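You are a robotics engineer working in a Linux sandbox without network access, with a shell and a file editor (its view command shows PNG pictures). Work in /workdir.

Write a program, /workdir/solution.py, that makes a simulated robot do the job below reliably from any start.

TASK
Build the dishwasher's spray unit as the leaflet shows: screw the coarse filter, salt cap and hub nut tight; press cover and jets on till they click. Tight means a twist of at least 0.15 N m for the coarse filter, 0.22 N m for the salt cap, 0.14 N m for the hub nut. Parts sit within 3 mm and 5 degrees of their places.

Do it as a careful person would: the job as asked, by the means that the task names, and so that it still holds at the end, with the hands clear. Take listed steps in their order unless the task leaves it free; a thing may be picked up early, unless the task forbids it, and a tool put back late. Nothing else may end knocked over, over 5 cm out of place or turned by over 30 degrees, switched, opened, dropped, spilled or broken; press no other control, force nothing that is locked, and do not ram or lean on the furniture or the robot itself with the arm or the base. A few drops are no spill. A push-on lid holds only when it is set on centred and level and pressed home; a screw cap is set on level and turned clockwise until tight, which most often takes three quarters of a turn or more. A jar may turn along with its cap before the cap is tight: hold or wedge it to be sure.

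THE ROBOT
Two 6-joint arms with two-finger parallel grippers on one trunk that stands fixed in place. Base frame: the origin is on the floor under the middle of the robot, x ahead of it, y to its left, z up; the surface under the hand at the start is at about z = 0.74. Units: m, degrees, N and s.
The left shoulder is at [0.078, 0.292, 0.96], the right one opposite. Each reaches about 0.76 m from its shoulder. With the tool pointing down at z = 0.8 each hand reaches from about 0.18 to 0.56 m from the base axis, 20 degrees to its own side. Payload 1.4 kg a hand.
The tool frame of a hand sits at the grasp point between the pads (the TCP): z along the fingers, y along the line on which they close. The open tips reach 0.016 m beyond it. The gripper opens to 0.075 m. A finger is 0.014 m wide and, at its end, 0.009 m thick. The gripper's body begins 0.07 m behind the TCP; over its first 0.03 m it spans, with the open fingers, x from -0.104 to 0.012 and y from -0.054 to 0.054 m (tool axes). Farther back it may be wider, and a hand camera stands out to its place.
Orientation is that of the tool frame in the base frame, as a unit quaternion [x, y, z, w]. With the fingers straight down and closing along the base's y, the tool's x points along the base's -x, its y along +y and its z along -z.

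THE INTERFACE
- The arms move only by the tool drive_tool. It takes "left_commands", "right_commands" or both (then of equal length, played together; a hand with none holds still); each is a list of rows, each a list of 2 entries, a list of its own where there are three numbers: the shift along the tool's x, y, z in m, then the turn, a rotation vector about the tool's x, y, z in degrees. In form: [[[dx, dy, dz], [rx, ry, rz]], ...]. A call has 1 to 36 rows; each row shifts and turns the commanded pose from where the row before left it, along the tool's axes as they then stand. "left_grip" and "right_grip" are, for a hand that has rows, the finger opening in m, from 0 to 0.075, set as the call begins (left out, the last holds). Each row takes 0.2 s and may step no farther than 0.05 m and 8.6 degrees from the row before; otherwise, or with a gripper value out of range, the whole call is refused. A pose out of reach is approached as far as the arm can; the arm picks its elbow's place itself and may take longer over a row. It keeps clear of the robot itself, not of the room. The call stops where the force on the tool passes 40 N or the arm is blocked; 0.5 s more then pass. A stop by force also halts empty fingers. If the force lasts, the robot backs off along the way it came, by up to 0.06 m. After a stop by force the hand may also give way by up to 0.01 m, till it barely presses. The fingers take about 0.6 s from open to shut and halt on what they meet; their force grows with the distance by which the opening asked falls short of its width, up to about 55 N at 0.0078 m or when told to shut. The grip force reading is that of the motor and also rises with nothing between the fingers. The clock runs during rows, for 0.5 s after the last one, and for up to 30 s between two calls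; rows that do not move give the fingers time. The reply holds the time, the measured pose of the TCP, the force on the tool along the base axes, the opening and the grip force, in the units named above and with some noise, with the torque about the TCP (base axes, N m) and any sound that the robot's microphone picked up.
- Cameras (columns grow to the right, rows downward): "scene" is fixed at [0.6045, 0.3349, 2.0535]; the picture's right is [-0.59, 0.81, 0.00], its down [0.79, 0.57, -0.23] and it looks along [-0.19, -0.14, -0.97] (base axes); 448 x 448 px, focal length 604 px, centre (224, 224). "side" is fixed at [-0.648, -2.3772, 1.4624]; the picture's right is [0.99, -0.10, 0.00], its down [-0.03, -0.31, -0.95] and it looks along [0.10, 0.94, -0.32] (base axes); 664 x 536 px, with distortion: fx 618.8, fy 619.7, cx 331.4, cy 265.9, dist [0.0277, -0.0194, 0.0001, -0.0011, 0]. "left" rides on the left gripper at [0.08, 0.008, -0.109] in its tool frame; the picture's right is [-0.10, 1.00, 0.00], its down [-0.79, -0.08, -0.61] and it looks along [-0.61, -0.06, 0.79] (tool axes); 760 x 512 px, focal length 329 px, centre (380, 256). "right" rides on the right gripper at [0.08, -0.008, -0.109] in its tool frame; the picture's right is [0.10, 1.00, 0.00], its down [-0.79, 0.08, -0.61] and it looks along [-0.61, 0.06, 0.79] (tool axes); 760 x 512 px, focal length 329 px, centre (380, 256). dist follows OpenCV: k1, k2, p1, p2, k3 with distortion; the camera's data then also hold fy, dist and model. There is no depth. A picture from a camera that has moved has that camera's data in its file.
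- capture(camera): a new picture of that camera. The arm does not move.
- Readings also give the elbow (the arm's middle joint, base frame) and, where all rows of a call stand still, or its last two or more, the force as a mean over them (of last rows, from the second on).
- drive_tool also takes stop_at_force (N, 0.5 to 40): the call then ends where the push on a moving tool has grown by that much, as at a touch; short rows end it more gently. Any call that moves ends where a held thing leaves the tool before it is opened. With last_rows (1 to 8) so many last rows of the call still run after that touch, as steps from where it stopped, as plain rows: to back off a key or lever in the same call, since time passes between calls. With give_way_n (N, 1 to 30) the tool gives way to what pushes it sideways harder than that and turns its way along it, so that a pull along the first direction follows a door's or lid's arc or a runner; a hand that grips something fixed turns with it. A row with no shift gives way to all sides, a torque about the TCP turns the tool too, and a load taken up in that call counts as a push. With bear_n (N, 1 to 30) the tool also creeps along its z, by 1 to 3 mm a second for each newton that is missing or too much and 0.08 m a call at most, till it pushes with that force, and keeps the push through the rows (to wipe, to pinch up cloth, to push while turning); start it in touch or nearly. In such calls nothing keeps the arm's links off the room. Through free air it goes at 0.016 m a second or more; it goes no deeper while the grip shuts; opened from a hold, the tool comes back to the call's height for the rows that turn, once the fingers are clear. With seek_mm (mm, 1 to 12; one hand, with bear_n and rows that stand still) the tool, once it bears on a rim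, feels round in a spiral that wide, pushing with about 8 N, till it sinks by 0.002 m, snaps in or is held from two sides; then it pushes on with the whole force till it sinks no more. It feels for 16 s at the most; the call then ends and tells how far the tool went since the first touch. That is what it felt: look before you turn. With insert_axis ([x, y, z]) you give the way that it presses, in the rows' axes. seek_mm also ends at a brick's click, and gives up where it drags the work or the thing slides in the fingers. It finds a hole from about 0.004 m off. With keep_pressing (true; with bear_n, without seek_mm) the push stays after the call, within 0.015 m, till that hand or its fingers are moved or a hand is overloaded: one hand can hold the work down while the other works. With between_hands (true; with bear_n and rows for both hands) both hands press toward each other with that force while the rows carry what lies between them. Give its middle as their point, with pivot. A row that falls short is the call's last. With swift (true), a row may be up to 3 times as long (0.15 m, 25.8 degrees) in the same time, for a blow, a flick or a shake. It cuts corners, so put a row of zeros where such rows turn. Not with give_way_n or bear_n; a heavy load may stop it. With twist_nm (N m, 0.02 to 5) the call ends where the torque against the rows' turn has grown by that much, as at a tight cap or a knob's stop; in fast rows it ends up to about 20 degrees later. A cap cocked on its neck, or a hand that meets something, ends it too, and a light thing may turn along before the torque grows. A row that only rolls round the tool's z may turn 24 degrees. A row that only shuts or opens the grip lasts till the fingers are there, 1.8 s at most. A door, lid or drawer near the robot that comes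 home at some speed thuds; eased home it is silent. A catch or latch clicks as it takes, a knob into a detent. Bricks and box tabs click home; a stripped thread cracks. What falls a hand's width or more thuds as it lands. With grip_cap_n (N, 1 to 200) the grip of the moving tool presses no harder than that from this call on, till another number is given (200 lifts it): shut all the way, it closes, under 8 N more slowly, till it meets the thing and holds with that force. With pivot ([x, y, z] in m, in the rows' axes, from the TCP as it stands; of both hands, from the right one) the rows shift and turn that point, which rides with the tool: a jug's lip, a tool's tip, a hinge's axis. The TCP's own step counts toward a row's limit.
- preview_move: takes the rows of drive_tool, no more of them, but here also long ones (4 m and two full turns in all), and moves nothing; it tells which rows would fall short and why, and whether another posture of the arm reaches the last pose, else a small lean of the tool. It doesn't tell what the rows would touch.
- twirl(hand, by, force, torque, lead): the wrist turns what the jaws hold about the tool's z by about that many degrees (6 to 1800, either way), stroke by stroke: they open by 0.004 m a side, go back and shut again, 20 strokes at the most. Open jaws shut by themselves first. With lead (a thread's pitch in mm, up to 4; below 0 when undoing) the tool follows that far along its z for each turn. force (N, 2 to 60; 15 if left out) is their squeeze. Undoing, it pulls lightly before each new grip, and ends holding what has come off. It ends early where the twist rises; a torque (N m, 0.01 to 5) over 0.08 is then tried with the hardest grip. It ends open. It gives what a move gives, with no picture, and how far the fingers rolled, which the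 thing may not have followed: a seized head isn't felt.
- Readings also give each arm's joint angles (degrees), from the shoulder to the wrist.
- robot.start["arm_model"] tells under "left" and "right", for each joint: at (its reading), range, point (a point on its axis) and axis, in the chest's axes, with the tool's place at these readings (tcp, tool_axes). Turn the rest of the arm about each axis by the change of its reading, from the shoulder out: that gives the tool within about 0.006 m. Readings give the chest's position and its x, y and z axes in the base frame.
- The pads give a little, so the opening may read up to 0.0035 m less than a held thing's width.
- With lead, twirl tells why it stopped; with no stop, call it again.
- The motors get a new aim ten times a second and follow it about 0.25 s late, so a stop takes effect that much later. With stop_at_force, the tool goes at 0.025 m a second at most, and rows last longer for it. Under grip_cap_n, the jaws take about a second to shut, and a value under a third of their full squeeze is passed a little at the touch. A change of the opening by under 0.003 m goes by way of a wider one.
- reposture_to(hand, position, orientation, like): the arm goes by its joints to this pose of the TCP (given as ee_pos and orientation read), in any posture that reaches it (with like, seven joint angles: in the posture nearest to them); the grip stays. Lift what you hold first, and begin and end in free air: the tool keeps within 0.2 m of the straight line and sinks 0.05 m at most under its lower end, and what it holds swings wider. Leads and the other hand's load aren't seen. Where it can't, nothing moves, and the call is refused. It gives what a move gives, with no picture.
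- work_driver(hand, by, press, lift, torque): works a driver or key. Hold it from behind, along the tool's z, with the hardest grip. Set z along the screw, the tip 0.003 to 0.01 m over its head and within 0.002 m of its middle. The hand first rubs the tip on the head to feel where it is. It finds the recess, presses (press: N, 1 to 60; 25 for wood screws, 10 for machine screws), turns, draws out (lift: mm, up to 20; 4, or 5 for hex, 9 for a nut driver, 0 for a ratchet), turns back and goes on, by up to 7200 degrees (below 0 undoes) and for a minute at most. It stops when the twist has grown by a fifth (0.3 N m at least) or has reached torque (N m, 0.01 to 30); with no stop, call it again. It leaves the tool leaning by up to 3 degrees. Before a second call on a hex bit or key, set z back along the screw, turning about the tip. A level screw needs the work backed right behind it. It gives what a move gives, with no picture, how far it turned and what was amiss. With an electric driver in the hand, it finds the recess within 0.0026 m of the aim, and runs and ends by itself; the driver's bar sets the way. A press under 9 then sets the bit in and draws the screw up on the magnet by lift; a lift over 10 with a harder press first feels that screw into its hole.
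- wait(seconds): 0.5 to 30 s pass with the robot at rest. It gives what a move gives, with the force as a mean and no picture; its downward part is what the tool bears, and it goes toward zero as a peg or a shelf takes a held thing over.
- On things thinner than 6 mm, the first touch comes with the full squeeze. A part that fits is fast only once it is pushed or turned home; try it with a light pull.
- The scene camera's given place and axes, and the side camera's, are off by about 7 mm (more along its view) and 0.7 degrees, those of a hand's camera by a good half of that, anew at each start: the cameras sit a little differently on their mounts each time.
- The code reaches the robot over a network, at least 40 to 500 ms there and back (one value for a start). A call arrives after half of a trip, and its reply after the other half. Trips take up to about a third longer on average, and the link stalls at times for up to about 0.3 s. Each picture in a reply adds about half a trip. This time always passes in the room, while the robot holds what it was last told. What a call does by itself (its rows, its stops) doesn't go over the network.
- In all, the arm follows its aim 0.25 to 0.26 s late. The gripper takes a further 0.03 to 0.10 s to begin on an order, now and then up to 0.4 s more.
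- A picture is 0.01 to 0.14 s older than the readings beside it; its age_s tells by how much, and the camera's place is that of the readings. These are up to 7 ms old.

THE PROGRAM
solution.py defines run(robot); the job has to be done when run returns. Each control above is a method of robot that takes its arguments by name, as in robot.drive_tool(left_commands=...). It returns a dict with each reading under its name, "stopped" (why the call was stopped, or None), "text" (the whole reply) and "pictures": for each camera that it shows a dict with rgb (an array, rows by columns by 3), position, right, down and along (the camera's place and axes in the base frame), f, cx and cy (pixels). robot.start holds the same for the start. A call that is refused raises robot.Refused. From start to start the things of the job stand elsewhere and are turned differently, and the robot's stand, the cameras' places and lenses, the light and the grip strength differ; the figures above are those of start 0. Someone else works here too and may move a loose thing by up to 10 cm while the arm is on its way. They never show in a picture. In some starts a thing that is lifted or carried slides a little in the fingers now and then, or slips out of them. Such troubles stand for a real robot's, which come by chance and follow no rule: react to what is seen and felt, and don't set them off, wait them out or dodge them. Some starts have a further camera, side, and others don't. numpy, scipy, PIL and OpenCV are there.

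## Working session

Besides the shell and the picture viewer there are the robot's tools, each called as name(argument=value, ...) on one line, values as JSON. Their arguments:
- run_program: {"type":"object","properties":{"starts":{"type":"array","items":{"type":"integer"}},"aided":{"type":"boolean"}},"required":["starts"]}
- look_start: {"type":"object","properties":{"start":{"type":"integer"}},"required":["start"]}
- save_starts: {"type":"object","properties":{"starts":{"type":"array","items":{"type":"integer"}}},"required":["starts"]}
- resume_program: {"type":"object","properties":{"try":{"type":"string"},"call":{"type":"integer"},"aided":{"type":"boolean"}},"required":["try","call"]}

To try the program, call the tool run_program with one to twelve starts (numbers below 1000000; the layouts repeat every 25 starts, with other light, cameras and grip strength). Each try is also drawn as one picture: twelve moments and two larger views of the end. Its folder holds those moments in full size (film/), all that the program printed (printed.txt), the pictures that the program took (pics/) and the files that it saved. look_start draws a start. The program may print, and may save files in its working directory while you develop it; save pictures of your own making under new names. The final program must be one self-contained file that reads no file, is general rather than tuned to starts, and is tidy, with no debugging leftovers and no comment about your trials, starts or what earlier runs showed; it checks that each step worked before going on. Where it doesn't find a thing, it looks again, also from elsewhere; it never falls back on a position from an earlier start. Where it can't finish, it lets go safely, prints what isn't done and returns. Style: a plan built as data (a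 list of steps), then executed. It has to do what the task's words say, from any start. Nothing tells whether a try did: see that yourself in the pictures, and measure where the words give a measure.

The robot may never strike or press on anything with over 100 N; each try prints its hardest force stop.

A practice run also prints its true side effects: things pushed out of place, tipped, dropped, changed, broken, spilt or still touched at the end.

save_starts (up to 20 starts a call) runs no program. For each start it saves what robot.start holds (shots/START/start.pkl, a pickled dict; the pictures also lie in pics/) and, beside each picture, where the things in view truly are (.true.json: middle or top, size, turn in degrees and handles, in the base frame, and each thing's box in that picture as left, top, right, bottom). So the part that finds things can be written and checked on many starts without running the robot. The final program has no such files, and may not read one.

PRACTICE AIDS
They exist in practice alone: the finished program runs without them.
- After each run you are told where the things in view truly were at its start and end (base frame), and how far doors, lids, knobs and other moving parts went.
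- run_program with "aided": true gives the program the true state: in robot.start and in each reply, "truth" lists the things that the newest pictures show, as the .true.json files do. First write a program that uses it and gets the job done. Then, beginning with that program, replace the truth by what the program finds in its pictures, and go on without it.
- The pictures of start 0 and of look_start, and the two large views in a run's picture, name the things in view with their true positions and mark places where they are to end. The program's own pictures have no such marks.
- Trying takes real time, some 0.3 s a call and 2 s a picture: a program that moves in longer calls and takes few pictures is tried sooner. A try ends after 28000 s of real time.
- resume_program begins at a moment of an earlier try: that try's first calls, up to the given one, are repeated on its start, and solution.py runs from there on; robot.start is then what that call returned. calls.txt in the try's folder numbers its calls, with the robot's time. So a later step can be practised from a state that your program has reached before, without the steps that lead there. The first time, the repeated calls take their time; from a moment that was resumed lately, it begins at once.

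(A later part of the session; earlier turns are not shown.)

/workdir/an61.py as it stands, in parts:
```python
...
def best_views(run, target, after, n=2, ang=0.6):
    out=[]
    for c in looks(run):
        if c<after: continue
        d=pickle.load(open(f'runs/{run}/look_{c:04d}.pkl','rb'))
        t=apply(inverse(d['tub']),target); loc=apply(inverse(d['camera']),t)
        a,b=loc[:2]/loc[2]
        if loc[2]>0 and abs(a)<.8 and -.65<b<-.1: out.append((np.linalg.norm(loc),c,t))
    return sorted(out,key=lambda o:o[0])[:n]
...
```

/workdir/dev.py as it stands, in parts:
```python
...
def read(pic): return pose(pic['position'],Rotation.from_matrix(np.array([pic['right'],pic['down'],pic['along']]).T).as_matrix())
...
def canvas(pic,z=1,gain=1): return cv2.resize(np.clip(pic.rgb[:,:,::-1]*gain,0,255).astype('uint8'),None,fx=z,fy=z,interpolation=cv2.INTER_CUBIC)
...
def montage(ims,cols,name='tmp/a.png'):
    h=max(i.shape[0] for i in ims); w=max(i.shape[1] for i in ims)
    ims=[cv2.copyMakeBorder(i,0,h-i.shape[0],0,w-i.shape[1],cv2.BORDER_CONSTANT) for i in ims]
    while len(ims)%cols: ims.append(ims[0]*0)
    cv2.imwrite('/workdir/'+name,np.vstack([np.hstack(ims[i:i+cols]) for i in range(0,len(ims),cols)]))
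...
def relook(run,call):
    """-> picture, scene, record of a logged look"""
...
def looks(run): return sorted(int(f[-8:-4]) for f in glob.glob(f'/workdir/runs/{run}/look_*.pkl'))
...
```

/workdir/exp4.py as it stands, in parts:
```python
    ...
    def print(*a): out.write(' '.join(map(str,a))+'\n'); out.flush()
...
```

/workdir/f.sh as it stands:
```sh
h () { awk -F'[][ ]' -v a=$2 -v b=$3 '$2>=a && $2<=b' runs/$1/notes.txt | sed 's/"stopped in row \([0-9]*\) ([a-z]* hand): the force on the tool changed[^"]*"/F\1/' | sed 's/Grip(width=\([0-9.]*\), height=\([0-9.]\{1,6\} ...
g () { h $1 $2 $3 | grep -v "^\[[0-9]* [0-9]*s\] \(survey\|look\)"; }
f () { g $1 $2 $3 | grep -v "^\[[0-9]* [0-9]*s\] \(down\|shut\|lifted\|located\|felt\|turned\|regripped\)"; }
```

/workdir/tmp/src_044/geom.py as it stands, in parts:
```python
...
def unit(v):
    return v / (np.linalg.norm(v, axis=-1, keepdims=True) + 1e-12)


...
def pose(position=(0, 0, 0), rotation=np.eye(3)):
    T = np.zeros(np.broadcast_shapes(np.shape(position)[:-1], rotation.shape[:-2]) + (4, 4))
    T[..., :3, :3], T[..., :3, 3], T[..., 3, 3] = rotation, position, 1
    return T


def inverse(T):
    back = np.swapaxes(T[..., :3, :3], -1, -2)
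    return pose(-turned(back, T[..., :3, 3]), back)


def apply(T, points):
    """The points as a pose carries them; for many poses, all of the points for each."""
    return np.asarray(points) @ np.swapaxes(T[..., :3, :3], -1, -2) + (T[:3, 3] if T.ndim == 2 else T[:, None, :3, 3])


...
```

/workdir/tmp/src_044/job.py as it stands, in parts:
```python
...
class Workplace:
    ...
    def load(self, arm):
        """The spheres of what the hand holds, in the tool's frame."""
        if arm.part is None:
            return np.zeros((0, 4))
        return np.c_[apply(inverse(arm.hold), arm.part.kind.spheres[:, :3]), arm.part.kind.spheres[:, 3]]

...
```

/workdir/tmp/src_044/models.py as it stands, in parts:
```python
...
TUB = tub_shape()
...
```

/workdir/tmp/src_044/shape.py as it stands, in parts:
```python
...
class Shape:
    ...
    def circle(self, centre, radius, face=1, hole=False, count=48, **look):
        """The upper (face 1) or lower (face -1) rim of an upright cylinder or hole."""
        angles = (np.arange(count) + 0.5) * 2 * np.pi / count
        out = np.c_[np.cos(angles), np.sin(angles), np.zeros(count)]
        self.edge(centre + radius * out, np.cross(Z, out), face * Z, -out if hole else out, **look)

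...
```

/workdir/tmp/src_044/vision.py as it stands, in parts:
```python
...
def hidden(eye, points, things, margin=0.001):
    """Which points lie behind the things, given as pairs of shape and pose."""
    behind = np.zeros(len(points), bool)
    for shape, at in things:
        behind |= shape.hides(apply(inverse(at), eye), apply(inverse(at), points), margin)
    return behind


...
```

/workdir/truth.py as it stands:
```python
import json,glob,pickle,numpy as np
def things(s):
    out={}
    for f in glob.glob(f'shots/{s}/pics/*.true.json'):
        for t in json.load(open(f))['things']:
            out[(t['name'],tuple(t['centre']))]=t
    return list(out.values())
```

```bash
cd /workdir; cat src/arm.py
```

```text
# ---------------------------------------------------------------- arms

JOINTS = [0, 1, 3, 4, 5, 6]
DOWN = np.diag([-1.0, 1.0, -1.0])
OPEN = 0.075
PLAY = np.array([0.13, 0.25, 0.17, 0.22, 0.22, 0.2])   # degrees by which each joint trails its command
STIFFNESS = 620    # N for each metre by which the command lies below what the tool touches
LEAST_ELBOW = 25   # degrees; a straighter arm follows badly
STILL = [[0, 0, 0], [0, 0, 0]]


def exact(axes):
    """The rotation nearest to three rounded axes."""
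    return Rotation.from_matrix(np.transpose(axes)).as_matrix()


def camera_of(shot):
    return pose(shot["position"], exact([shot["right"], shot["down"], shot["along"]]))


def eased(length, pace):
    """The shares of a way at each row, for a soft start and end."""
    return (1 - np.cos(np.linspace(0, np.pi, int(1.5 * length / pace) + 2)[1:, None])) / 2


class Chain:
    """An arm's kinematics as its motors know them: a swivel, three parallel joints and a wrist. Angles in degrees."""

    def __init__(self, model, chest):
        self.home, self.limits, points, axes = (np.array(model[key], float)[JOINTS] for key in ("at", "range", "point", "axis"))
        self.limits[2, 0] = LEAST_ELBOW
        self.points, self.axes = apply(chest, points), unit(axes) @ chest[:3, :3].T
        self.tool = chest @ pose(model["tcp"], exact(model["tool_axes"]))
        self.wrist = self.points[5] + self.axes[5] * dot(self.points[4] - self.points[5], self.axes[5])

    def forward(self, joints):
        T = self.tool
        for i in reversed(range(6)):
            rotation = turn(self.axes[i], joints[..., i] - self.home[i])
            T = pose(self.points[i] - rotation @ self.points[i], rotation) @ T
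        return T

    def solve(self, T):
        """The joints for poses; where one is too far, the elbow's angle lies below its limit."""
        (swivel, hinge, _, _, side, shaft), points = self.axes, self.points
        rotation = T[..., :3, :3] @ self.tool[:3, :3].T
        wrist = T[..., :3, 3] + turned(rotation, self.wrist - self.tool[:3, 3]) - points[0]
        swing = angle_about(swivel, self.wrist - points[0], wrist)
        rotation, wrist = turn(swivel, -swing) @ rotation, points[0] + turned(turn(swivel, -swing), wrist)
        new_shaft = turned(rotation, shaft)
        new_side = unit(np.cross(hinge, new_shaft)) * np.sign(dot(side, np.cross(hinge, shaft)))
        pitch = angle_about(hinge, side, new_side)
        yaw = angle_about(new_side, turned(turn(hinge, pitch), shaft), new_shaft)
        roll = angle_about(new_shaft, new_side, turned(rotation, side))
        span = wrist + turned(turn(hinge, pitch), points[3] - self.wrist) - points[1]
        upper, fore, span = (v - dot(v, hinge)[..., None] * hinge for v in (points[2] - points[1], points[3] - points[2], span))
        cosine = (dot(span, span) - dot(upper, upper) - dot(fore, fore)) / (2 * np.sqrt(dot(upper, upper) * dot(fore, fore)))
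        elbow = np.degrees(np.arccos(np.clip(cosine, -1, 1))) - angle_about(hinge, upper, fore)
        kept = np.maximum(elbow, LEAST_ELBOW - self.home[2])
        shoulder = angle_about(hinge, upper + turned(turn(hinge, kept), fore), span)
        return wrap(self.home + np.stack([swing, shoulder, elbow, pitch - shoulder - kept, yaw, roll], -1))

    def slack(self, joints):
        """How many degrees the joints stay within their limits."""
        return np.minimum(joints - self.limits[:, 0], self.limits[:, 1] - joints).min(-1)


class Arm:
    """One arm. Its errors (joint offsets, sag, base, camera mount) turn readings into true poses and back."""

    DOUBT = np.r_[[0.4] * 3, [2.2] * 3, [0.0015] * 3, np.radians([0.15, 0.3, 0.2]), [0.004] * 3, np.radians([0.3] * 3)]
    EASY = np.array([0.0, 30, 90, 60, 90, 0])

    def __init__(self, robot, hand):
        self.robot, self.hand, self.side = robot, hand, 1 if hand == "left" else -1
        start = robot.start
        self.chain = Chain(start["arm_model"][hand], pose(start["chest position"], exact(start["chest axes"])))
        self.leaning, self.mount_offsets = np.zeros(6), []
        self.part, self.grip, self.hold, self.parked, self.sounds = None, None, None, False, []
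        self.calibrate(np.zeros(len(self.DOUBT)), pose())
        self.read(start)
        self.given_mount = inverse(self.reading) @ camera_of(start["pictures"][hand])

    def read(self, reply):
        self.reply, self.width, self.force = reply, reply[self.hand + "_width"], reply[self.hand + "_wrist_force"]
        self.sounds += re.findall(r"snap|click|pop|crack|thud", str(reply.get("heard")))
        self.reading = pose(reply[self.hand + "_ee_pos"], Rotation.from_quat(reply[self.hand + "_orientation"]).as_matrix())
        self.joints = self.chain.solve(self.reading)

    def rest(self):
        """Waits till the arm has stopped swinging."""
        for _ in range(8):
            before = self.reading
            self.read(self.robot.wait(seconds=0.5))
            if np.abs(difference(self.reading, before)[:3]).max() < 0.00025:
                break

    def capture(self):
        """Takes a picture at rest. The camera's place in it is the newest and finest reading of the arm."""
        self.rest()
        shot = self.robot.capture(camera=self.hand)["pictures"][self.hand]
        self.mount_offsets.append(difference(inverse(self.reading) @ camera_of(shot), self.given_mount))
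        self.joints = self.chain.solve(camera_of(shot) @ inverse(nudged(self.given_mount, np.median(self.mount_offsets, 0))))
        return shot

    def bend(self, joints, errors):
        """By how much the joints truly differ from their readings: their offsets, and the sag under the arm's weight."""
        slopes = np.concatenate([np.cumsum(joints[..., 1:4], -1) - (0, 14, 0), 90 - joints[..., 4:5]], -1)
        return errors[:6] + np.sin(np.radians(slopes)) @ np.diag([0, 0.55, 0.25, 0.9, 0.4, 0])[1:5]

    def base(self, errors):
        """Where the arm is truly mounted, given that its readings are nearly right in an easy posture."""
        lean = rot(errors[9:12] + (0, -0.0168, 0))
        read, bent = self.chain.forward(np.array([self.EASY, self.EASY + self.bend(self.EASY, errors)]))[:, :3, 3]
        return pose(read - lean @ bent + errors[6:9] + (-0.0006, 0, 0.0016), lean)

    def bent(self, joints, errors):
        return self.chain.forward(joints + self.bend(joints, errors))

    def true(self, joints):
        """Where the tool is at these readings, in the tub's frame."""
        return self.stand @ self.bent(joints, self.errors)

    def mount(self, errors=None):
        return nudged(self.given_mount, (self.errors if errors is None else errors)[12:])

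    def calibrate(self, errors, tub):
        self.errors, self.stand = errors, inverse(tub) @ self.base(errors)

    def aim(self, T):
        """The joint readings at which the tool truly is at T."""
        joints = self.chain.solve(inverse(self.stand) @ T)
        return joints - self.bend(joints - self.errors[:6], self.errors)

    def reaches(self, T, spare=1.0):
        return self.chain.slack(self.aim(T)) > spare

    @property
    def tool(self):
        return self.true(self.joints)

    @property
    def twist(self):
        """The torque against a clockwise turn, with the joints' friction in it."""
        return self.reply[self.hand + "_moment"][2]

    @property
    def gripping(self):
        return abs(self.width - self.grip.width + 0.0015) < 0.004

    @property
    def held(self):
        """Where the part in the hand is."""
        return self.tool @ inverse(self.hold)

    def call(self, rows, grip=None, **options):
        self.read(self.robot.drive_tool(**{self.hand + "_commands": rows}, **({} if grip is None else {self.hand + "_grip": float(grip)}), **options))
        return self.reply

    def follow(self, path, grip=None, play=PLAY, **options):
        """Leads the joints through a path, a row for each step, with the command ahead by the play of each joint."""
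        last, commands = self.joints, [self.joints + play * self.leaning]
        for joints in path:
            moving = np.abs(joints - last) > 0.025
            self.leaning, last = np.where(moving, np.sign(joints - last), self.leaning), np.where(moving, joints, last)
            commands.append(last + play * self.leaning)
        poses = self.chain.forward(np.array(commands))
        rows = []
        for A, B in zip(poses, poses[1:]):
            step = difference(B, A)
            count = int(max(np.linalg.norm(step[:3]) / 0.049, np.linalg.norm(step[3:]) / np.radians(8.4))) + 1
            for k in range(count):
                back = (rot(step[3:] * k / count) @ A[:3, :3]).T
                rows.append([(back @ step[:3] / count).tolist(), np.degrees(back @ step[3:] / count).tolist()])
        for k in range(0, len(rows), 36):
            if self.call(rows[k:k + 36], grip, **options)["stopped"]:
                break
        return self.reply["stopped"]

    def line(self, start, end, pace):
        """The joints along a straight way, drawn in where it is out of reach."""
        step = difference(end, start)
        return self.within_limits(self.aim(nudged(start, eased(max(np.linalg.norm(step[:3]), 0.3 * np.linalg.norm(step[3:])), pace) * step)))

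    def sweep(self, start, end, pace):
        """The joints on their own straight way between two poses."""
        start, end = self.within_limits(self.aim(start)), self.within_limits(self.aim(end))
        step = difference(self.true(end), self.true(start))
        return start + eased(max(np.linalg.norm(step[:3]), np.abs(end - start).max() / 190), pace) * (end - start)

    def within_limits(self, joints):
        return np.clip(joints, self.chain.limits[:, 0], self.chain.limits[:, 1] - 0.5)

    def go(self, goal, pace=0.01, grip=None, **options):
        return self.follow(self.line(self.tool, goal, pace), grip, **options)

    def push(self, depth, force):
        """Goes down by about that much, or till it pushes with that force. Returns whether it met it."""
        stopped = self.go(shifted(self.tool, -(depth + force / (0.8 * STIFFNESS)) * Z), 0.004, stop_at_force=force)
        self.relax()
        return bool(stopped)

    def relax(self):
        """Takes the weight off whatever the tool bears on."""
        for _ in range(4):
            if self.force[2] > 3:
                self.go(shifted(self.tool, 0.8 * self.force[2] / STIFFNESS * Z))

    def miss(self, goal):
        step = difference(goal, self.tool)
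        return max(np.linalg.norm(step[:2]), 0.5 * abs(step[2]), 0.04 * np.linalg.norm(step[3:]))

    def settle(self, goal, tolerance=0.0004, tries=9):
        """Takes out what friction has left of a move, in ever smaller steps. Gives up where something is in the way."""
        strained = 0
        for _ in range(tries):
            miss = self.miss(goal)
            if miss < tolerance:
                break
            gain = 1 if miss > 0.002 else np.array([0.7, 0.7, 0.45, 0.3, 0.3, 0.3])
            stopped = self.follow(self.line(self.tool, nudged(self.tool, gain * difference(goal, self.tool)), 0.005), play=PLAY / 2)
            strained = strained + miss if self.miss(goal) > max(0.003, 0.8 * miss) else 0
            if stopped or strained > 0.008:
                break
        return self.miss(goal)

    def approach(self, goal, pace, force, tolerance, grip=None):
        """Goes to a pose among things. Returns whether it got there. Friction stops it too, but then the next try gets farther."""
        stalls = 0
        for more in 0, 3, 3, 4, 5, 5:
            before = self.miss(goal)
            stopped = self.go(goal, pace, grip, stop_at_force=force + more)
            if more or stopped: note("approach", bool(stopped), mm(self.tool, goal), self.force)
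            if self.miss(goal) < (0.003 if stopped else 0.005):
                return self.settle(goal, tolerance, 9 if tolerance < 0.001 else 5) < 0.003
            stalls += self.miss(goal) > before - 0.001
            if stalls > 1:
                break
        return False


class Calibration:
    """Finds the errors of both arms and the tub's place from all sightings of the tub and of the fingers."""

    def __init__(self, arms):
        self.arms, self.place, self.sightings = arms, np.array([0.4, 0, 0]), {arm: ([], []) for arm in arms}
        for arm in arms:
            arm.calibrate(arm.errors, self.tub)

    @staticmethod
    def on_bench(place):
        return pose((*place[:2], BENCH), turn(Z, place[2]))

    @property
    def tub(self):
        return self.on_bench(self.place)

    def seen(self, arm, is_tub):
        return len(self.sightings[arm][is_tub])

    def add(self, arm, camera, fit, is_tub):
        """A fit made with the camera supposed there: of the tub in the room, or of the fingers in the tool's frame."""
        noise = np.linalg.inv(spread(0.6, 0.12) if is_tub else spread(0.3, 0.25))
        values, vectors = np.linalg.eigh(noise - noise @ np.linalg.solve(fit.information + noise, noise))
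        if is_tub and not any(self.seen(other, True) for other in self.arms):
            self.place = np.r_[(self.tub @ fit.pose)[:2, 3], heading(self.tub @ fit.pose)]
        self.sightings[arm][is_tub].append((arm.joints, inverse(camera) @ fit.pose, (vectors * np.sqrt(np.maximum(values, 0))).T))

    def misses(self, guess):
        misses = [(guess[:3] - self.place) * 1e-3]
        for arm, errors in zip(self.arms, np.split(guess[3:] * np.tile(Arm.DOUBT, 2), 2)):
            for is_tub, sightings in enumerate(self.sightings[arm]):
                if sightings:
                    joints, seen, weights = map(np.array, zip(*sightings))
                    seen = arm.mount(errors) @ seen
                    if is_tub:
                        seen = inverse(self.on_bench(guess)) @ arm.base(errors) @ arm.bent(joints, errors) @ seen
                    miss = turned(weights, difference(seen, pose()))
                    size = dot(miss, miss)[:, None] + 1e-9
                    misses.append((miss * np.sqrt(30 * np.log1p(size / 30) / size)).ravel())
        return np.concatenate(misses + [guess[3:]])

    def solve(self):
        guess = np.concatenate([self.place] + [arm.errors / Arm.DOUBT for arm in self.arms])
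        guess = least_squares(self.misses, guess, x_scale="jac", max_nfev=12, ftol=1e-4).x
        self.place = guess[:3]
        for arm, errors in zip(self.arms, np.split(guess[3:], 2)):
            arm.calibrate(errors * Arm.DOUBT, self.tub)
```

```bash
cd /workdir; cat > tmp/x.py <<'E'
from dev import *
run='044_start154'
ims=[]
for c in looks(run):
    if c in (375,407,415,865,866) or 860<c<872:
        pic,S,d=relook(run,c); im=canvas(pic)
        ims.append(cv2.putText(im,str(c),(4,18),0,.6,(0,0,255),2))
montage(ims,2)
E
PYTHONSTARTUP= python3 -c "exec(open('tmp/x.py').read())"
```

```text
(no output)
```

View /workdir/tmp/a.png

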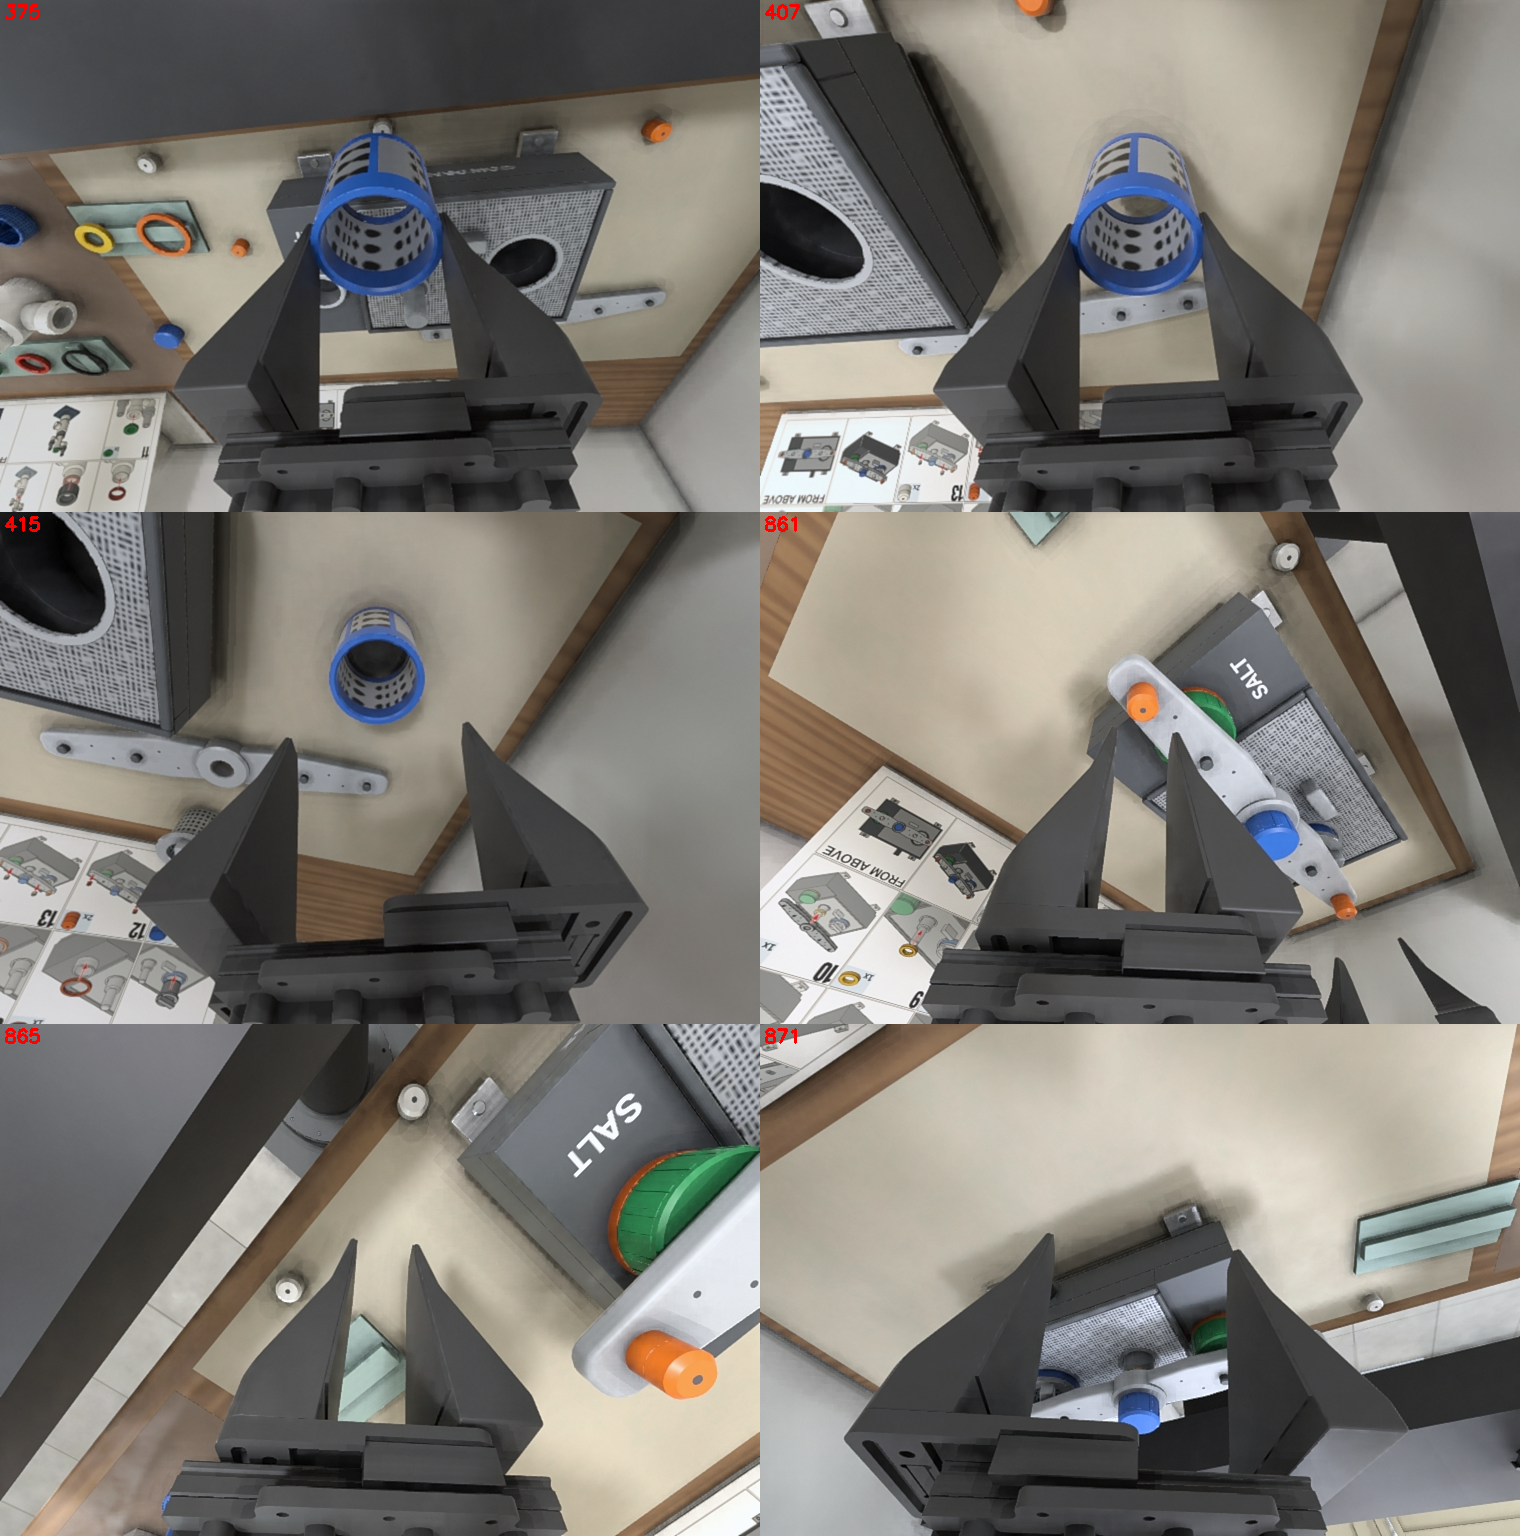

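```bash
cd /workdir; cat > tmp/x.py <<'E'
from dev import *
ims=[]
def proj(pic,P):
    L=apply(inverse(pic.camera),np.array(P,float)); return L
found=[]
for run in ('044_start154','044_start160','044_start155'):
  for c in looks(run):
    d=pickle.load(open(f'runs/{run}/look_{c:04d}.pkl','rb'))
    for fx,fy in ((-.088,-.089),(.088,-.089),(-.088,.127),(.088,.127)):
        P=np.array([fx,fy,.003]); L=apply(inverse(d['camera']),P)
        if L[2]>0 and abs(L[0]/L[2])<.9 and -.7<L[1]/L[2]<-.1 and not hidden(d['camera'][:3,3],P[None]+(0,0,.002),[(TUB,pose())])[0]:
            st=unit(d['camera'][:3,3]-P)[2]
            found.append((L[2]/np.sqrt(1-st**2),run,c,fx,fy,st))
found.sort()
for k,run,c,fx,fy,st in found[:12]:
    pic,S,d=relook(run,c); sh=d['shot']
    def px(P):
        L=apply(inverse(d['camera']),np.array(P,float)); return L[...,:2]/L[...,2:]*sh['f']+(sh['cx'],sh['cy'])
    u=px([fx,fy,0]).astype(int); z=7; im=canvas(pic,z)
    s=np.sign(fx); y0,y1=(-.102,-.076) if fy<0 else (.114,.141)
    for h,col in ((0,(0,255,0)),(.004,(0,0,255))):
        for x,y in ((s*.101,y0),(s*.101,y1),(s*.088,(y0+y1)/2)):
            cv2.circle(im,np.int32(px([x,y,h])*z),2,col,-1)
    cv2.circle(im,np.int32(px([s*.088,(y0+y1)/2,.008])*z),2,(255,0,0),-1)
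    a=np.clip(u-30,0,None)*z
    ims.append(cv2.putText(im[a[1]:a[1]+60*z,a[0]:a[0]+60*z].copy(),f'{run[-3:]} {c} {st:.2f}',(4,18),0,.6,(0,0,255),2))
montage(ims,4)
E
python3 -c "exec(open('tmp/x.py').read())"
```

```text
(no output)
```

View /workdir/tmp/a.png

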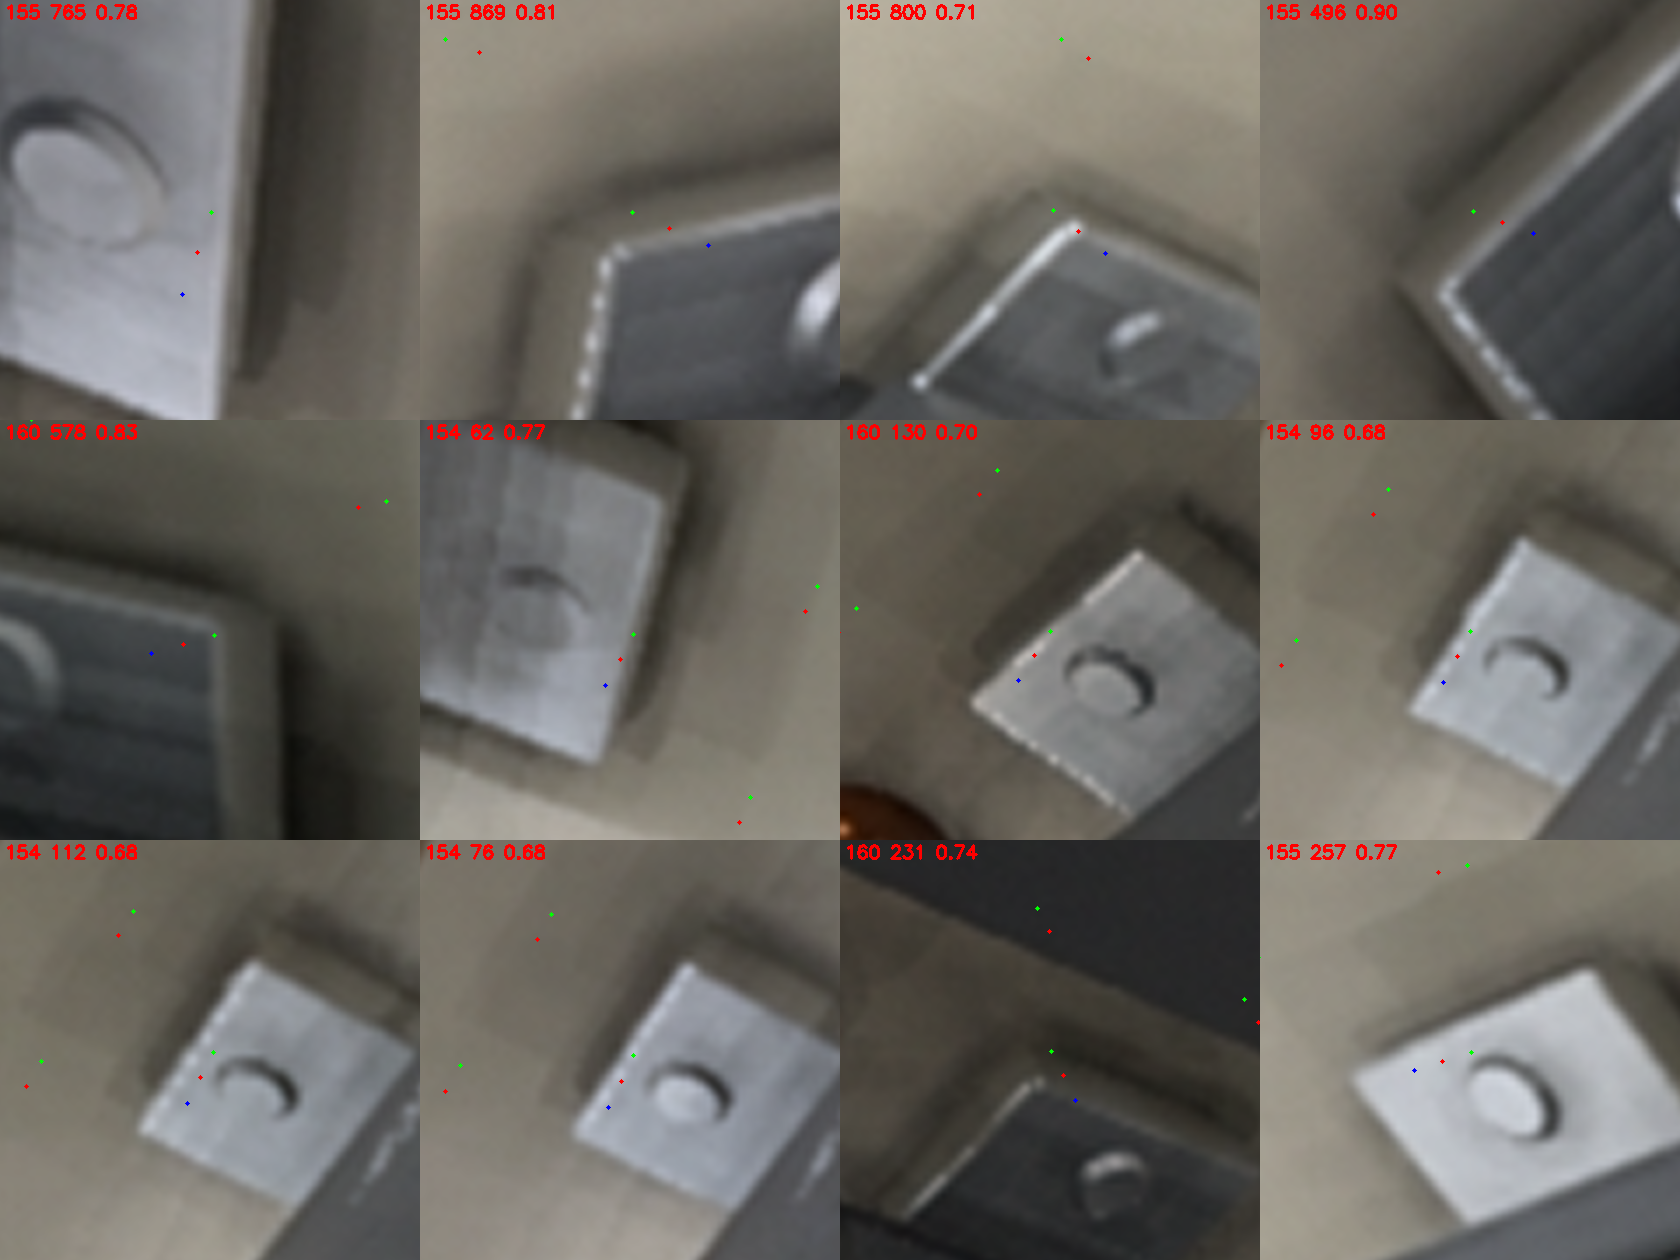

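```bash
cd /workdir; cat >> tmp/x.py <<'E'
picks={5:[(663,498),(601,762),(688,457)],6:[(1139,551),(972,704)],7:[(1522,539),(1409,710)],8:[(253,961),(138,1130)],9:[(688,963),(573,1134)],11:[(1592,968),(1350,1077)],1:[(610,250),(555,232)],3:[(1443,293),(1402,272)],4:[(217,625),(278,604)],2:[(1072,224),(920,382),(1045,190)],10:[(1038,1080),(903,1218)]}
bolts={5:(540,618),6:(1107,688),7:(1522,675),8:(254,1095),9:(688,1098),11:(1508,1100),2:(1143,350),10:(1114,1185),0:(78,182)}
for i,(k,run,c,fx,fy,st) in enumerate(found[:12]):
    pic,S,d=relook(run,c); sh=d['shot']
    L=apply(inverse(d['camera']),np.array([fx,fy,0])); u=(L[:2]/L[2]*sh['f']+(sh['cx'],sh['cy'])).astype(int)
    def back(p,h):
        q=(np.array(p)-(420*(i%4),420*(i//4))+.5)/7-.5+u-30; r=d['camera'][:3,:3]@np.r_[(q-(sh['cx'],sh['cy']))/sh['f'],1]; o=d['camera'][:3,3]
        return (o+r*(h-o[2])/r[2])[:2]*1000
    print(i,fx,fy,[(back(p,.004).round(1).tolist(),back(p,0).round(1).tolist()) for p in picks.get(i,())], 'bolt',i in bolts and back(bolts[i],.006).round(1))
E
python3 -c "exec(open('tmp/x.py').read())"
```

```text
0 0.088 -0.089 [] bolt [ 82.1 -86.1]
1 -0.088 -0.089 [([-87.8, -92.6], [-86.2, -90.2]), ([-89.6, -96.1], [-88.1, -93.8])] bolt False
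2 -0.088 -0.089 [([-88.5, -90.7], [-87.8, -86.8]), ([-70.0, -90.5], [-68.9, -86.5]), ([-90.1, -95.8], [-89.4, -92.0])] bolt [-81.5 -75.8]
3 -0.088 -0.089 [([-87.7, -93.3], [-85.9, -92.6]), ([-90.4, -94.3], [-88.7, -93.6])] bolt False
4 0.088 -0.089 [([90.2, -91.3], [89.0, -89.0]), ([92.8, -95.8], [91.7, -93.6])] bolt False
5 0.088 -0.089 [([87.9, -70.8], [87.3, -73.7]), ([88.2, -100.9], [87.7, -104.5]), ([88.9, -66.0], [88.4, -68.8])] bolt [ 81.3 -86.2]
6 -0.088 -0.089 [([-89.0, -69.6], [-88.4, -73.2]), ([-88.9, -99.5], [-88.3, -103.8])] bolt [-82.3 -84.7]
7 -0.088 -0.089 [([-89.4, -69.4], [-89.1, -73.3]), ([-89.3, -99.5], [-89.1, -104.1])] bolt [-82.6 -84.8]
8 -0.088 -0.089 [([-90.4, -70.2], [-90.1, -74.2]), ([-90.5, -100.4], [-90.3, -105.0])] bolt [-83.6 -85.3]
9 -0.088 -0.089 [([-89.3, -69.2], [-89.0, -73.1]), ([-89.4, -99.4], [-89.1, -104.0])] bolt [-82.6 -84.5]
10 -0.088 -0.089 [([-86.7, -91.5], [-84.8, -88.4]), ([-66.3, -92.1], [-63.9, -89.0])] bolt [-80.1 -76.7]
11 -0.088 -0.089 [([-90.5, -68.5], [-90.7, -71.5]), ([-90.0, -99.0], [-90.2, -102.6])] bolt [-83.5 -84.1]
```

```bash
cd /workdir; . f.sh; h 044_start154 40 244
```

```text
[43 100s] look right tub 0.90 162 [-0.1  1.5 -0.5  0.2  0.1  0. ]
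[43 100s] in hand 1.00 42 / 1.00 42 [ 0.8  0.   0.2  0.1 -0.3  0. ] [ 0.7 -0.   0.3  0.4 -0.5 -0. ]
[43 100s] base 0.90 163 [-0.1  0.9 -0.3  0.1  0.1  0. ]
[49 107s] presented [-0.  -0.5 18.3 -0.2 -0.1 -0. ]
[50 109s] felt 0.001 [ 0.9  0.4  4.4  0.1 -0.1 -0. ] [1.5, 4.5, 1.2]
[51 114s] felt 0.0015 [-1.7 -0.   0.1 -0.1  0.1  0.2] [-2.2, -4.4, -0.2]
[52 116s] lowered 8 [F6] [-1.1  0.1  1.1 -0.1 -0.1  0.2] [-0.8, -3.5, -0.1]
[58 122s] look right tub 0.87 154 [ 0.2 -0.1  0.2 -0.   0.2 -0.2]
[58 122s] base 0.88 154 [ 0.2 -0.1  0.1  0.   0.2 -0.1]
[58 122s] mounted 1.00 32 [-0.7  0.2  0.6  0.  -0.1  0. ]
[58 122s] ===== pump cover 5.2 left w0.032 h0.004 (0, 0) r0 tilt 10 0 [171.7 -33.    0.    0.   -0.  -54. ] [-36.  40.  58.]
[62 134s] look left tub 0.73 11 [-0.6 -0.7  1.4 -0.1 -0.2 -0.1]
[62 134s] located pump cover [-0.7 -3.1  0.   0.   0.   0. ]
[71 146s] down [ 0.4  0.4 -0.   0.1 -0.2 -0.3]
[72 147s] shut 0.031 31.3 [ 0.   0.5 -0.7  0.3 -0.2 -0.3]
[73 149s] lifted 0.031 [0. 0. 0.] []
[76 157s] look left tub 0.87 129 [ 0.7 -1.2 -0.2 -0.   0.1  0.1]
[76 157s] in hand 0.97 33 / 0.97 33 [-0.8 -0.  -1.  -0.1 -0.5  0. ] [ 0.   0.1 -2.3 -0.3 -0.3  0. ]
[76 157s] base 0.86 128 [ 0.1 -0.3  0.1 -0.   0.1  0.1]
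[87 169s] presented [ 0.4 -0.2 10.8 -0.3  0.1 -0.1]
[88 171s] lowered 8 [F8] [-0.5 -0.5  5.7 -0.1  0.  -0. ] [-0.7, 0.4, 0.2]
[89 174s] pressed 15 [F10] [0.5, 1.3, 2.2]
[90 177s] pressed 20 [F11] [-1.1, -0.3, 2.6]
[91 180s] pressed 25 [F14] [-0.1, 0.6, 0.9]
[92 184s] pressed 30 [F16] [-0.4, 0.4, 0.2]
[96 189s] look left tub 0.87 126 [ 0.6 -0.3  0.2 -0.1  0.1  0.1]
[96 189s] in hand 0.91 31 / 0.97 33 [ 0.2 -0.  -0.5 -0.  -0.1  0. ] [ 0.9  0.  -1.6  0.2  0.8  0. ]
[96 189s] base 0.87 126 [ 0.3 -0.2  0.1 -0.1  0.1  0.1]
[103 197s] presented [ 0.2 -0.2 10.5  0.   0.   0. ]
[104 199s] lowered 8 [F7] [-0.2  0.8  5.5 -0.1  0.1  0.2] [2.0, -2.5, -0.2]
[105 202s] pressed 15 [F10] [-0.2, 0.1, 1.7]
[106 204s] pressed 20 [F11] [0.4, -0.2, 0.9]
[107 208s] pressed 25 [F13] [0.2, -0.4, 2.7]
[108 212s] pressed 30 [F17] [-1.3, 0.1, 2.7]
[112 217s] look left tub 0.85 122 [-0.8 -1.4  0.3 -0.1  0.  -0.1]
[112 217s] in hand 0.97 33 / 0.97 33 [ 0.2  0.  -0.3 -0.  -0.1 -0. ] [ 0.6  0.1 -1.  -0.   0.3  0. ]
[112 217s] base 0.85 122 [-0.6 -1.   0.2 -0.   0.  -0.1]
[123 228s] presented [ 1.1 -0.5 11.7  0.1 -0.1 -0. ]
[124 230s] lowered 8 [F7] [-0.5  1.3  6.   0.2  0.   0.1] [-0.1, -0.5, 0.4]
[125 233s] lowered 12 [F8] [-0.6  1.5  0.5  0.3  0.2  0.1] [1.1, -2.3, -0.8]
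[126 235s] pressed 15 [F8] [-0.1, 0.8, 0.6]
[127 238s] pressed 20 [F11] [-0.2, 0.4, 1.4]
[128 241s] pressed 25 [F13] [0.8, -0.6, 0.3]
[129 245s] pressed 30 [F15] [-1.5, 0.1, 2.3]
[129 245s] FAILURE press pump cover it does not go home 
[135 261s] look left tub 0.00 0 [0. 0. 0. 0. 0. 0.]
[135 261s] in hand 0.97 33 / 0.97 33 [ 0.1 -0.  -0.  -0.   0.   0. ] [ 0.2 -0.  -0.2 -0.   0.3  0. ]
[137 266s] aside [F7] [-2.6  0.3  1.4  0.2  0.7 -0.2]
[141 272s] ===== pump cover 5.3 left w0.032 h0.004 (0, 0) r0 tilt 0 0 [214.4 320.3   0.    0.    0.  -30.2] [-36.  40.  58.]
[144 276s] look left tub 0.00 0 [0. 0. 0. 0. 0. 0.]
[144 276s] located pump cover [ 0.7 -1.3  0.   0.   0.   0. ]
[151 286s] down [-0.4 -0.4 -0.3  0.1  0.   0.3]
[152 288s] shut 0.0309 31.3 [ 0.8  0.2 -0.1  0.1 -0.1  0.3]
[153 290s] lifted 0.0309 [0. 0. 0.] []
[157 304s] look left tub 0.90 145 [-0.5  0.  -0.2 -0.3  0.1 -0.1]
[157 304s] in hand 1.00 33 / 1.00 33 [-0.1 -0.  -1.   0.  -0.3 -0. ] [ 0.5  0.1 -2.1 -0.  -1.   0. ]
[157 304s] base 0.90 145 [-0.2  0.1 -0.2 -0.1  0.  -0.1]
[165 313s] presented [-0.4 -0.  10.3 -0.  -0.  -0. ]
[166 315s] lowered 8 [F6] [-0.1 -0.8  5.9  0.  -0.1 -0. ] [0.4, 0.9, 0.1]
[167 317s] pressed 15 [F9] [1.5, 1.1, 1.1]
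[168 320s] pressed 20 [F11] [0.4, 0.4, 1.6]
[169 323s] pressed 25 [F13] [0.9, 0.8, 1.4]
[170 327s] pressed 30 [F15] [0.2, 0.8, 1.4]
[174 332s] look left tub 0.91 148 [-0.7 -0.5  0.  -0.1 -0.  -0.2]
[174 332s] in hand 0.97 32 / 1.00 33 [-0.4  0.  -1.  -0.  -0.6 -0. ] [-0.1  0.1 -1.9 -0.2 -2.7  0. ]
[174 332s] base 0.92 145 [-0.5 -0.3 -0.  -0.1 -0.  -0.2]
[181 340s] presented [ 0.2 -0.1 10.5  0.   0.1  0. ]
[182 342s] lowered 8 [F7] [-0.7 -1.   6.5  0.1  0.2 -0.1] [-1.0, 0.3, 0.7]
[183 344s] lowered 12 [F7] [-1.  -1.7  5.2 -0.2  0.2  0. ] [0.7, 1.3, -0.6]
[184 346s] pressed 15 [F9] [0.8, 0.6, 0.2]
[185 349s] pressed 20 [F11] [0.0, 1.1, 0.9]
[186 352s] pressed 25 [F13] [0.8, 0.7, 2.5]
[187 356s] pressed 30 [F16] [0.2, 0.8, 1.1]
[191 361s] look left tub 0.93 148 [-0.3 -0.2 -0.  -0.1  0.  -0.2]
[191 361s] in hand 1.00 32 / 0.97 31 [-0.2  0.1 -0.8 -0.  -0.5  0. ] [-0.   0.1 -1.4 -0.1 -2.9 -0. ]
[191 361s] base 0.93 150 [-0.2 -0.1 -0.  -0.   0.  -0.2]
[202 373s] presented [-1.5  0.6 10.5 -0.   0.1 -0.2]
[203 375s] lowered 8 [F8] [-0.9 -0.6  1.6 -0.3  0.1 -0.2] [-0.1, 1.2, 0.3]
[204 377s] pressed 15 [F8] [0.6, 0.0, 0.4]
[205 380s] pressed 20 [F10] [3.3, -1.1, 1.4]
[206 383s] pressed 25 [F12] [0.9, 0.8, 1.1]
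[207 387s] pressed 30 [F15] [-1.7, 2.3, 3.0]
[207 387s] FAILURE press pump cover it does not go home 
[212 404s] look left tub 0.00 0 [0. 0. 0. 0. 0. 0.]
[212 404s] in hand 1.00 33 / 1.00 33 [-0.1 -0.1  0.6  0.   0.2  0. ] [-0.5 -0.1  1.2  0.1  0.2  0. ]
[214 408s] aside [F5] [-0.7  0.5  2.5 -0.1 -0.2  0. ]
[215 410s] aside [F7] [-2.1  0.1  2.4 -0.2  0.2 -0. ]
[219 417s] ===== pump cover 9.8 left w0.032 h0.004 (0, 0) r0 tilt 10 0 [214.9 300.1   0.   -0.   -0.  -90. ] [-36.  40.  58.]
[222 421s] look left tub 0.00 0 [0. 0. 0. 0. 0. 0.]
[222 421s] located pump cover [-0.6 -0.4  0.   0.   0.   0. ]
[228 430s] down [-0.5 -0.  -0.9  0.2 -0.   0.1]
[229 432s] shut 0.031 31.8 [ 0.6  0.1 -0.9  0.3 -0.1 -0.1]
[230 434s] lifted 0.031 [0. 0. 0.] []
[235 449s] look left tub 0.98 182 [-0.5 -0.5 -0.4  0.  -0.1 -0.1]
[235 449s] in hand 0.95 38 / 0.92 36 [ 1.6  0.1  1.3  0.1 -0.1 -0. ] [ 0.6 -0.1  3.1  0.2  0.7 -0. ]
[235 449s] base 0.97 184 [-0.4 -0.4 -0.3  0.  -0.1 -0.1]
[238 453s] presented [0.1 0.4 9.9 0.2 0.1 0.1]
[239 456s] lowered 8 ['heard: snap', F8] [-0.1  0.5  1.  -0.1 -0.   0.1] [-0.4, -0.9, 0.2]
[244 461s] look left tub 0.98 226 [ 0.5  1.  -0.1  0.1  0.1  0.2]
[244 461s] base 0.98 227 [ 0.4  0.8 -0.1  0.   0.1  0.2]
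[244 461s] mounted 0.94 62 [-0.1 -0.   1.1  0.2 -0.   0. ]
[244 461s] ===== mesh plate 34.8 left w0.038 h0.005 (0.012, -0.036) r0 tilt 7 0 [-24.8 288.2   0.   -0.   -0.  -16.3] [ -9. 280.   0.]
```

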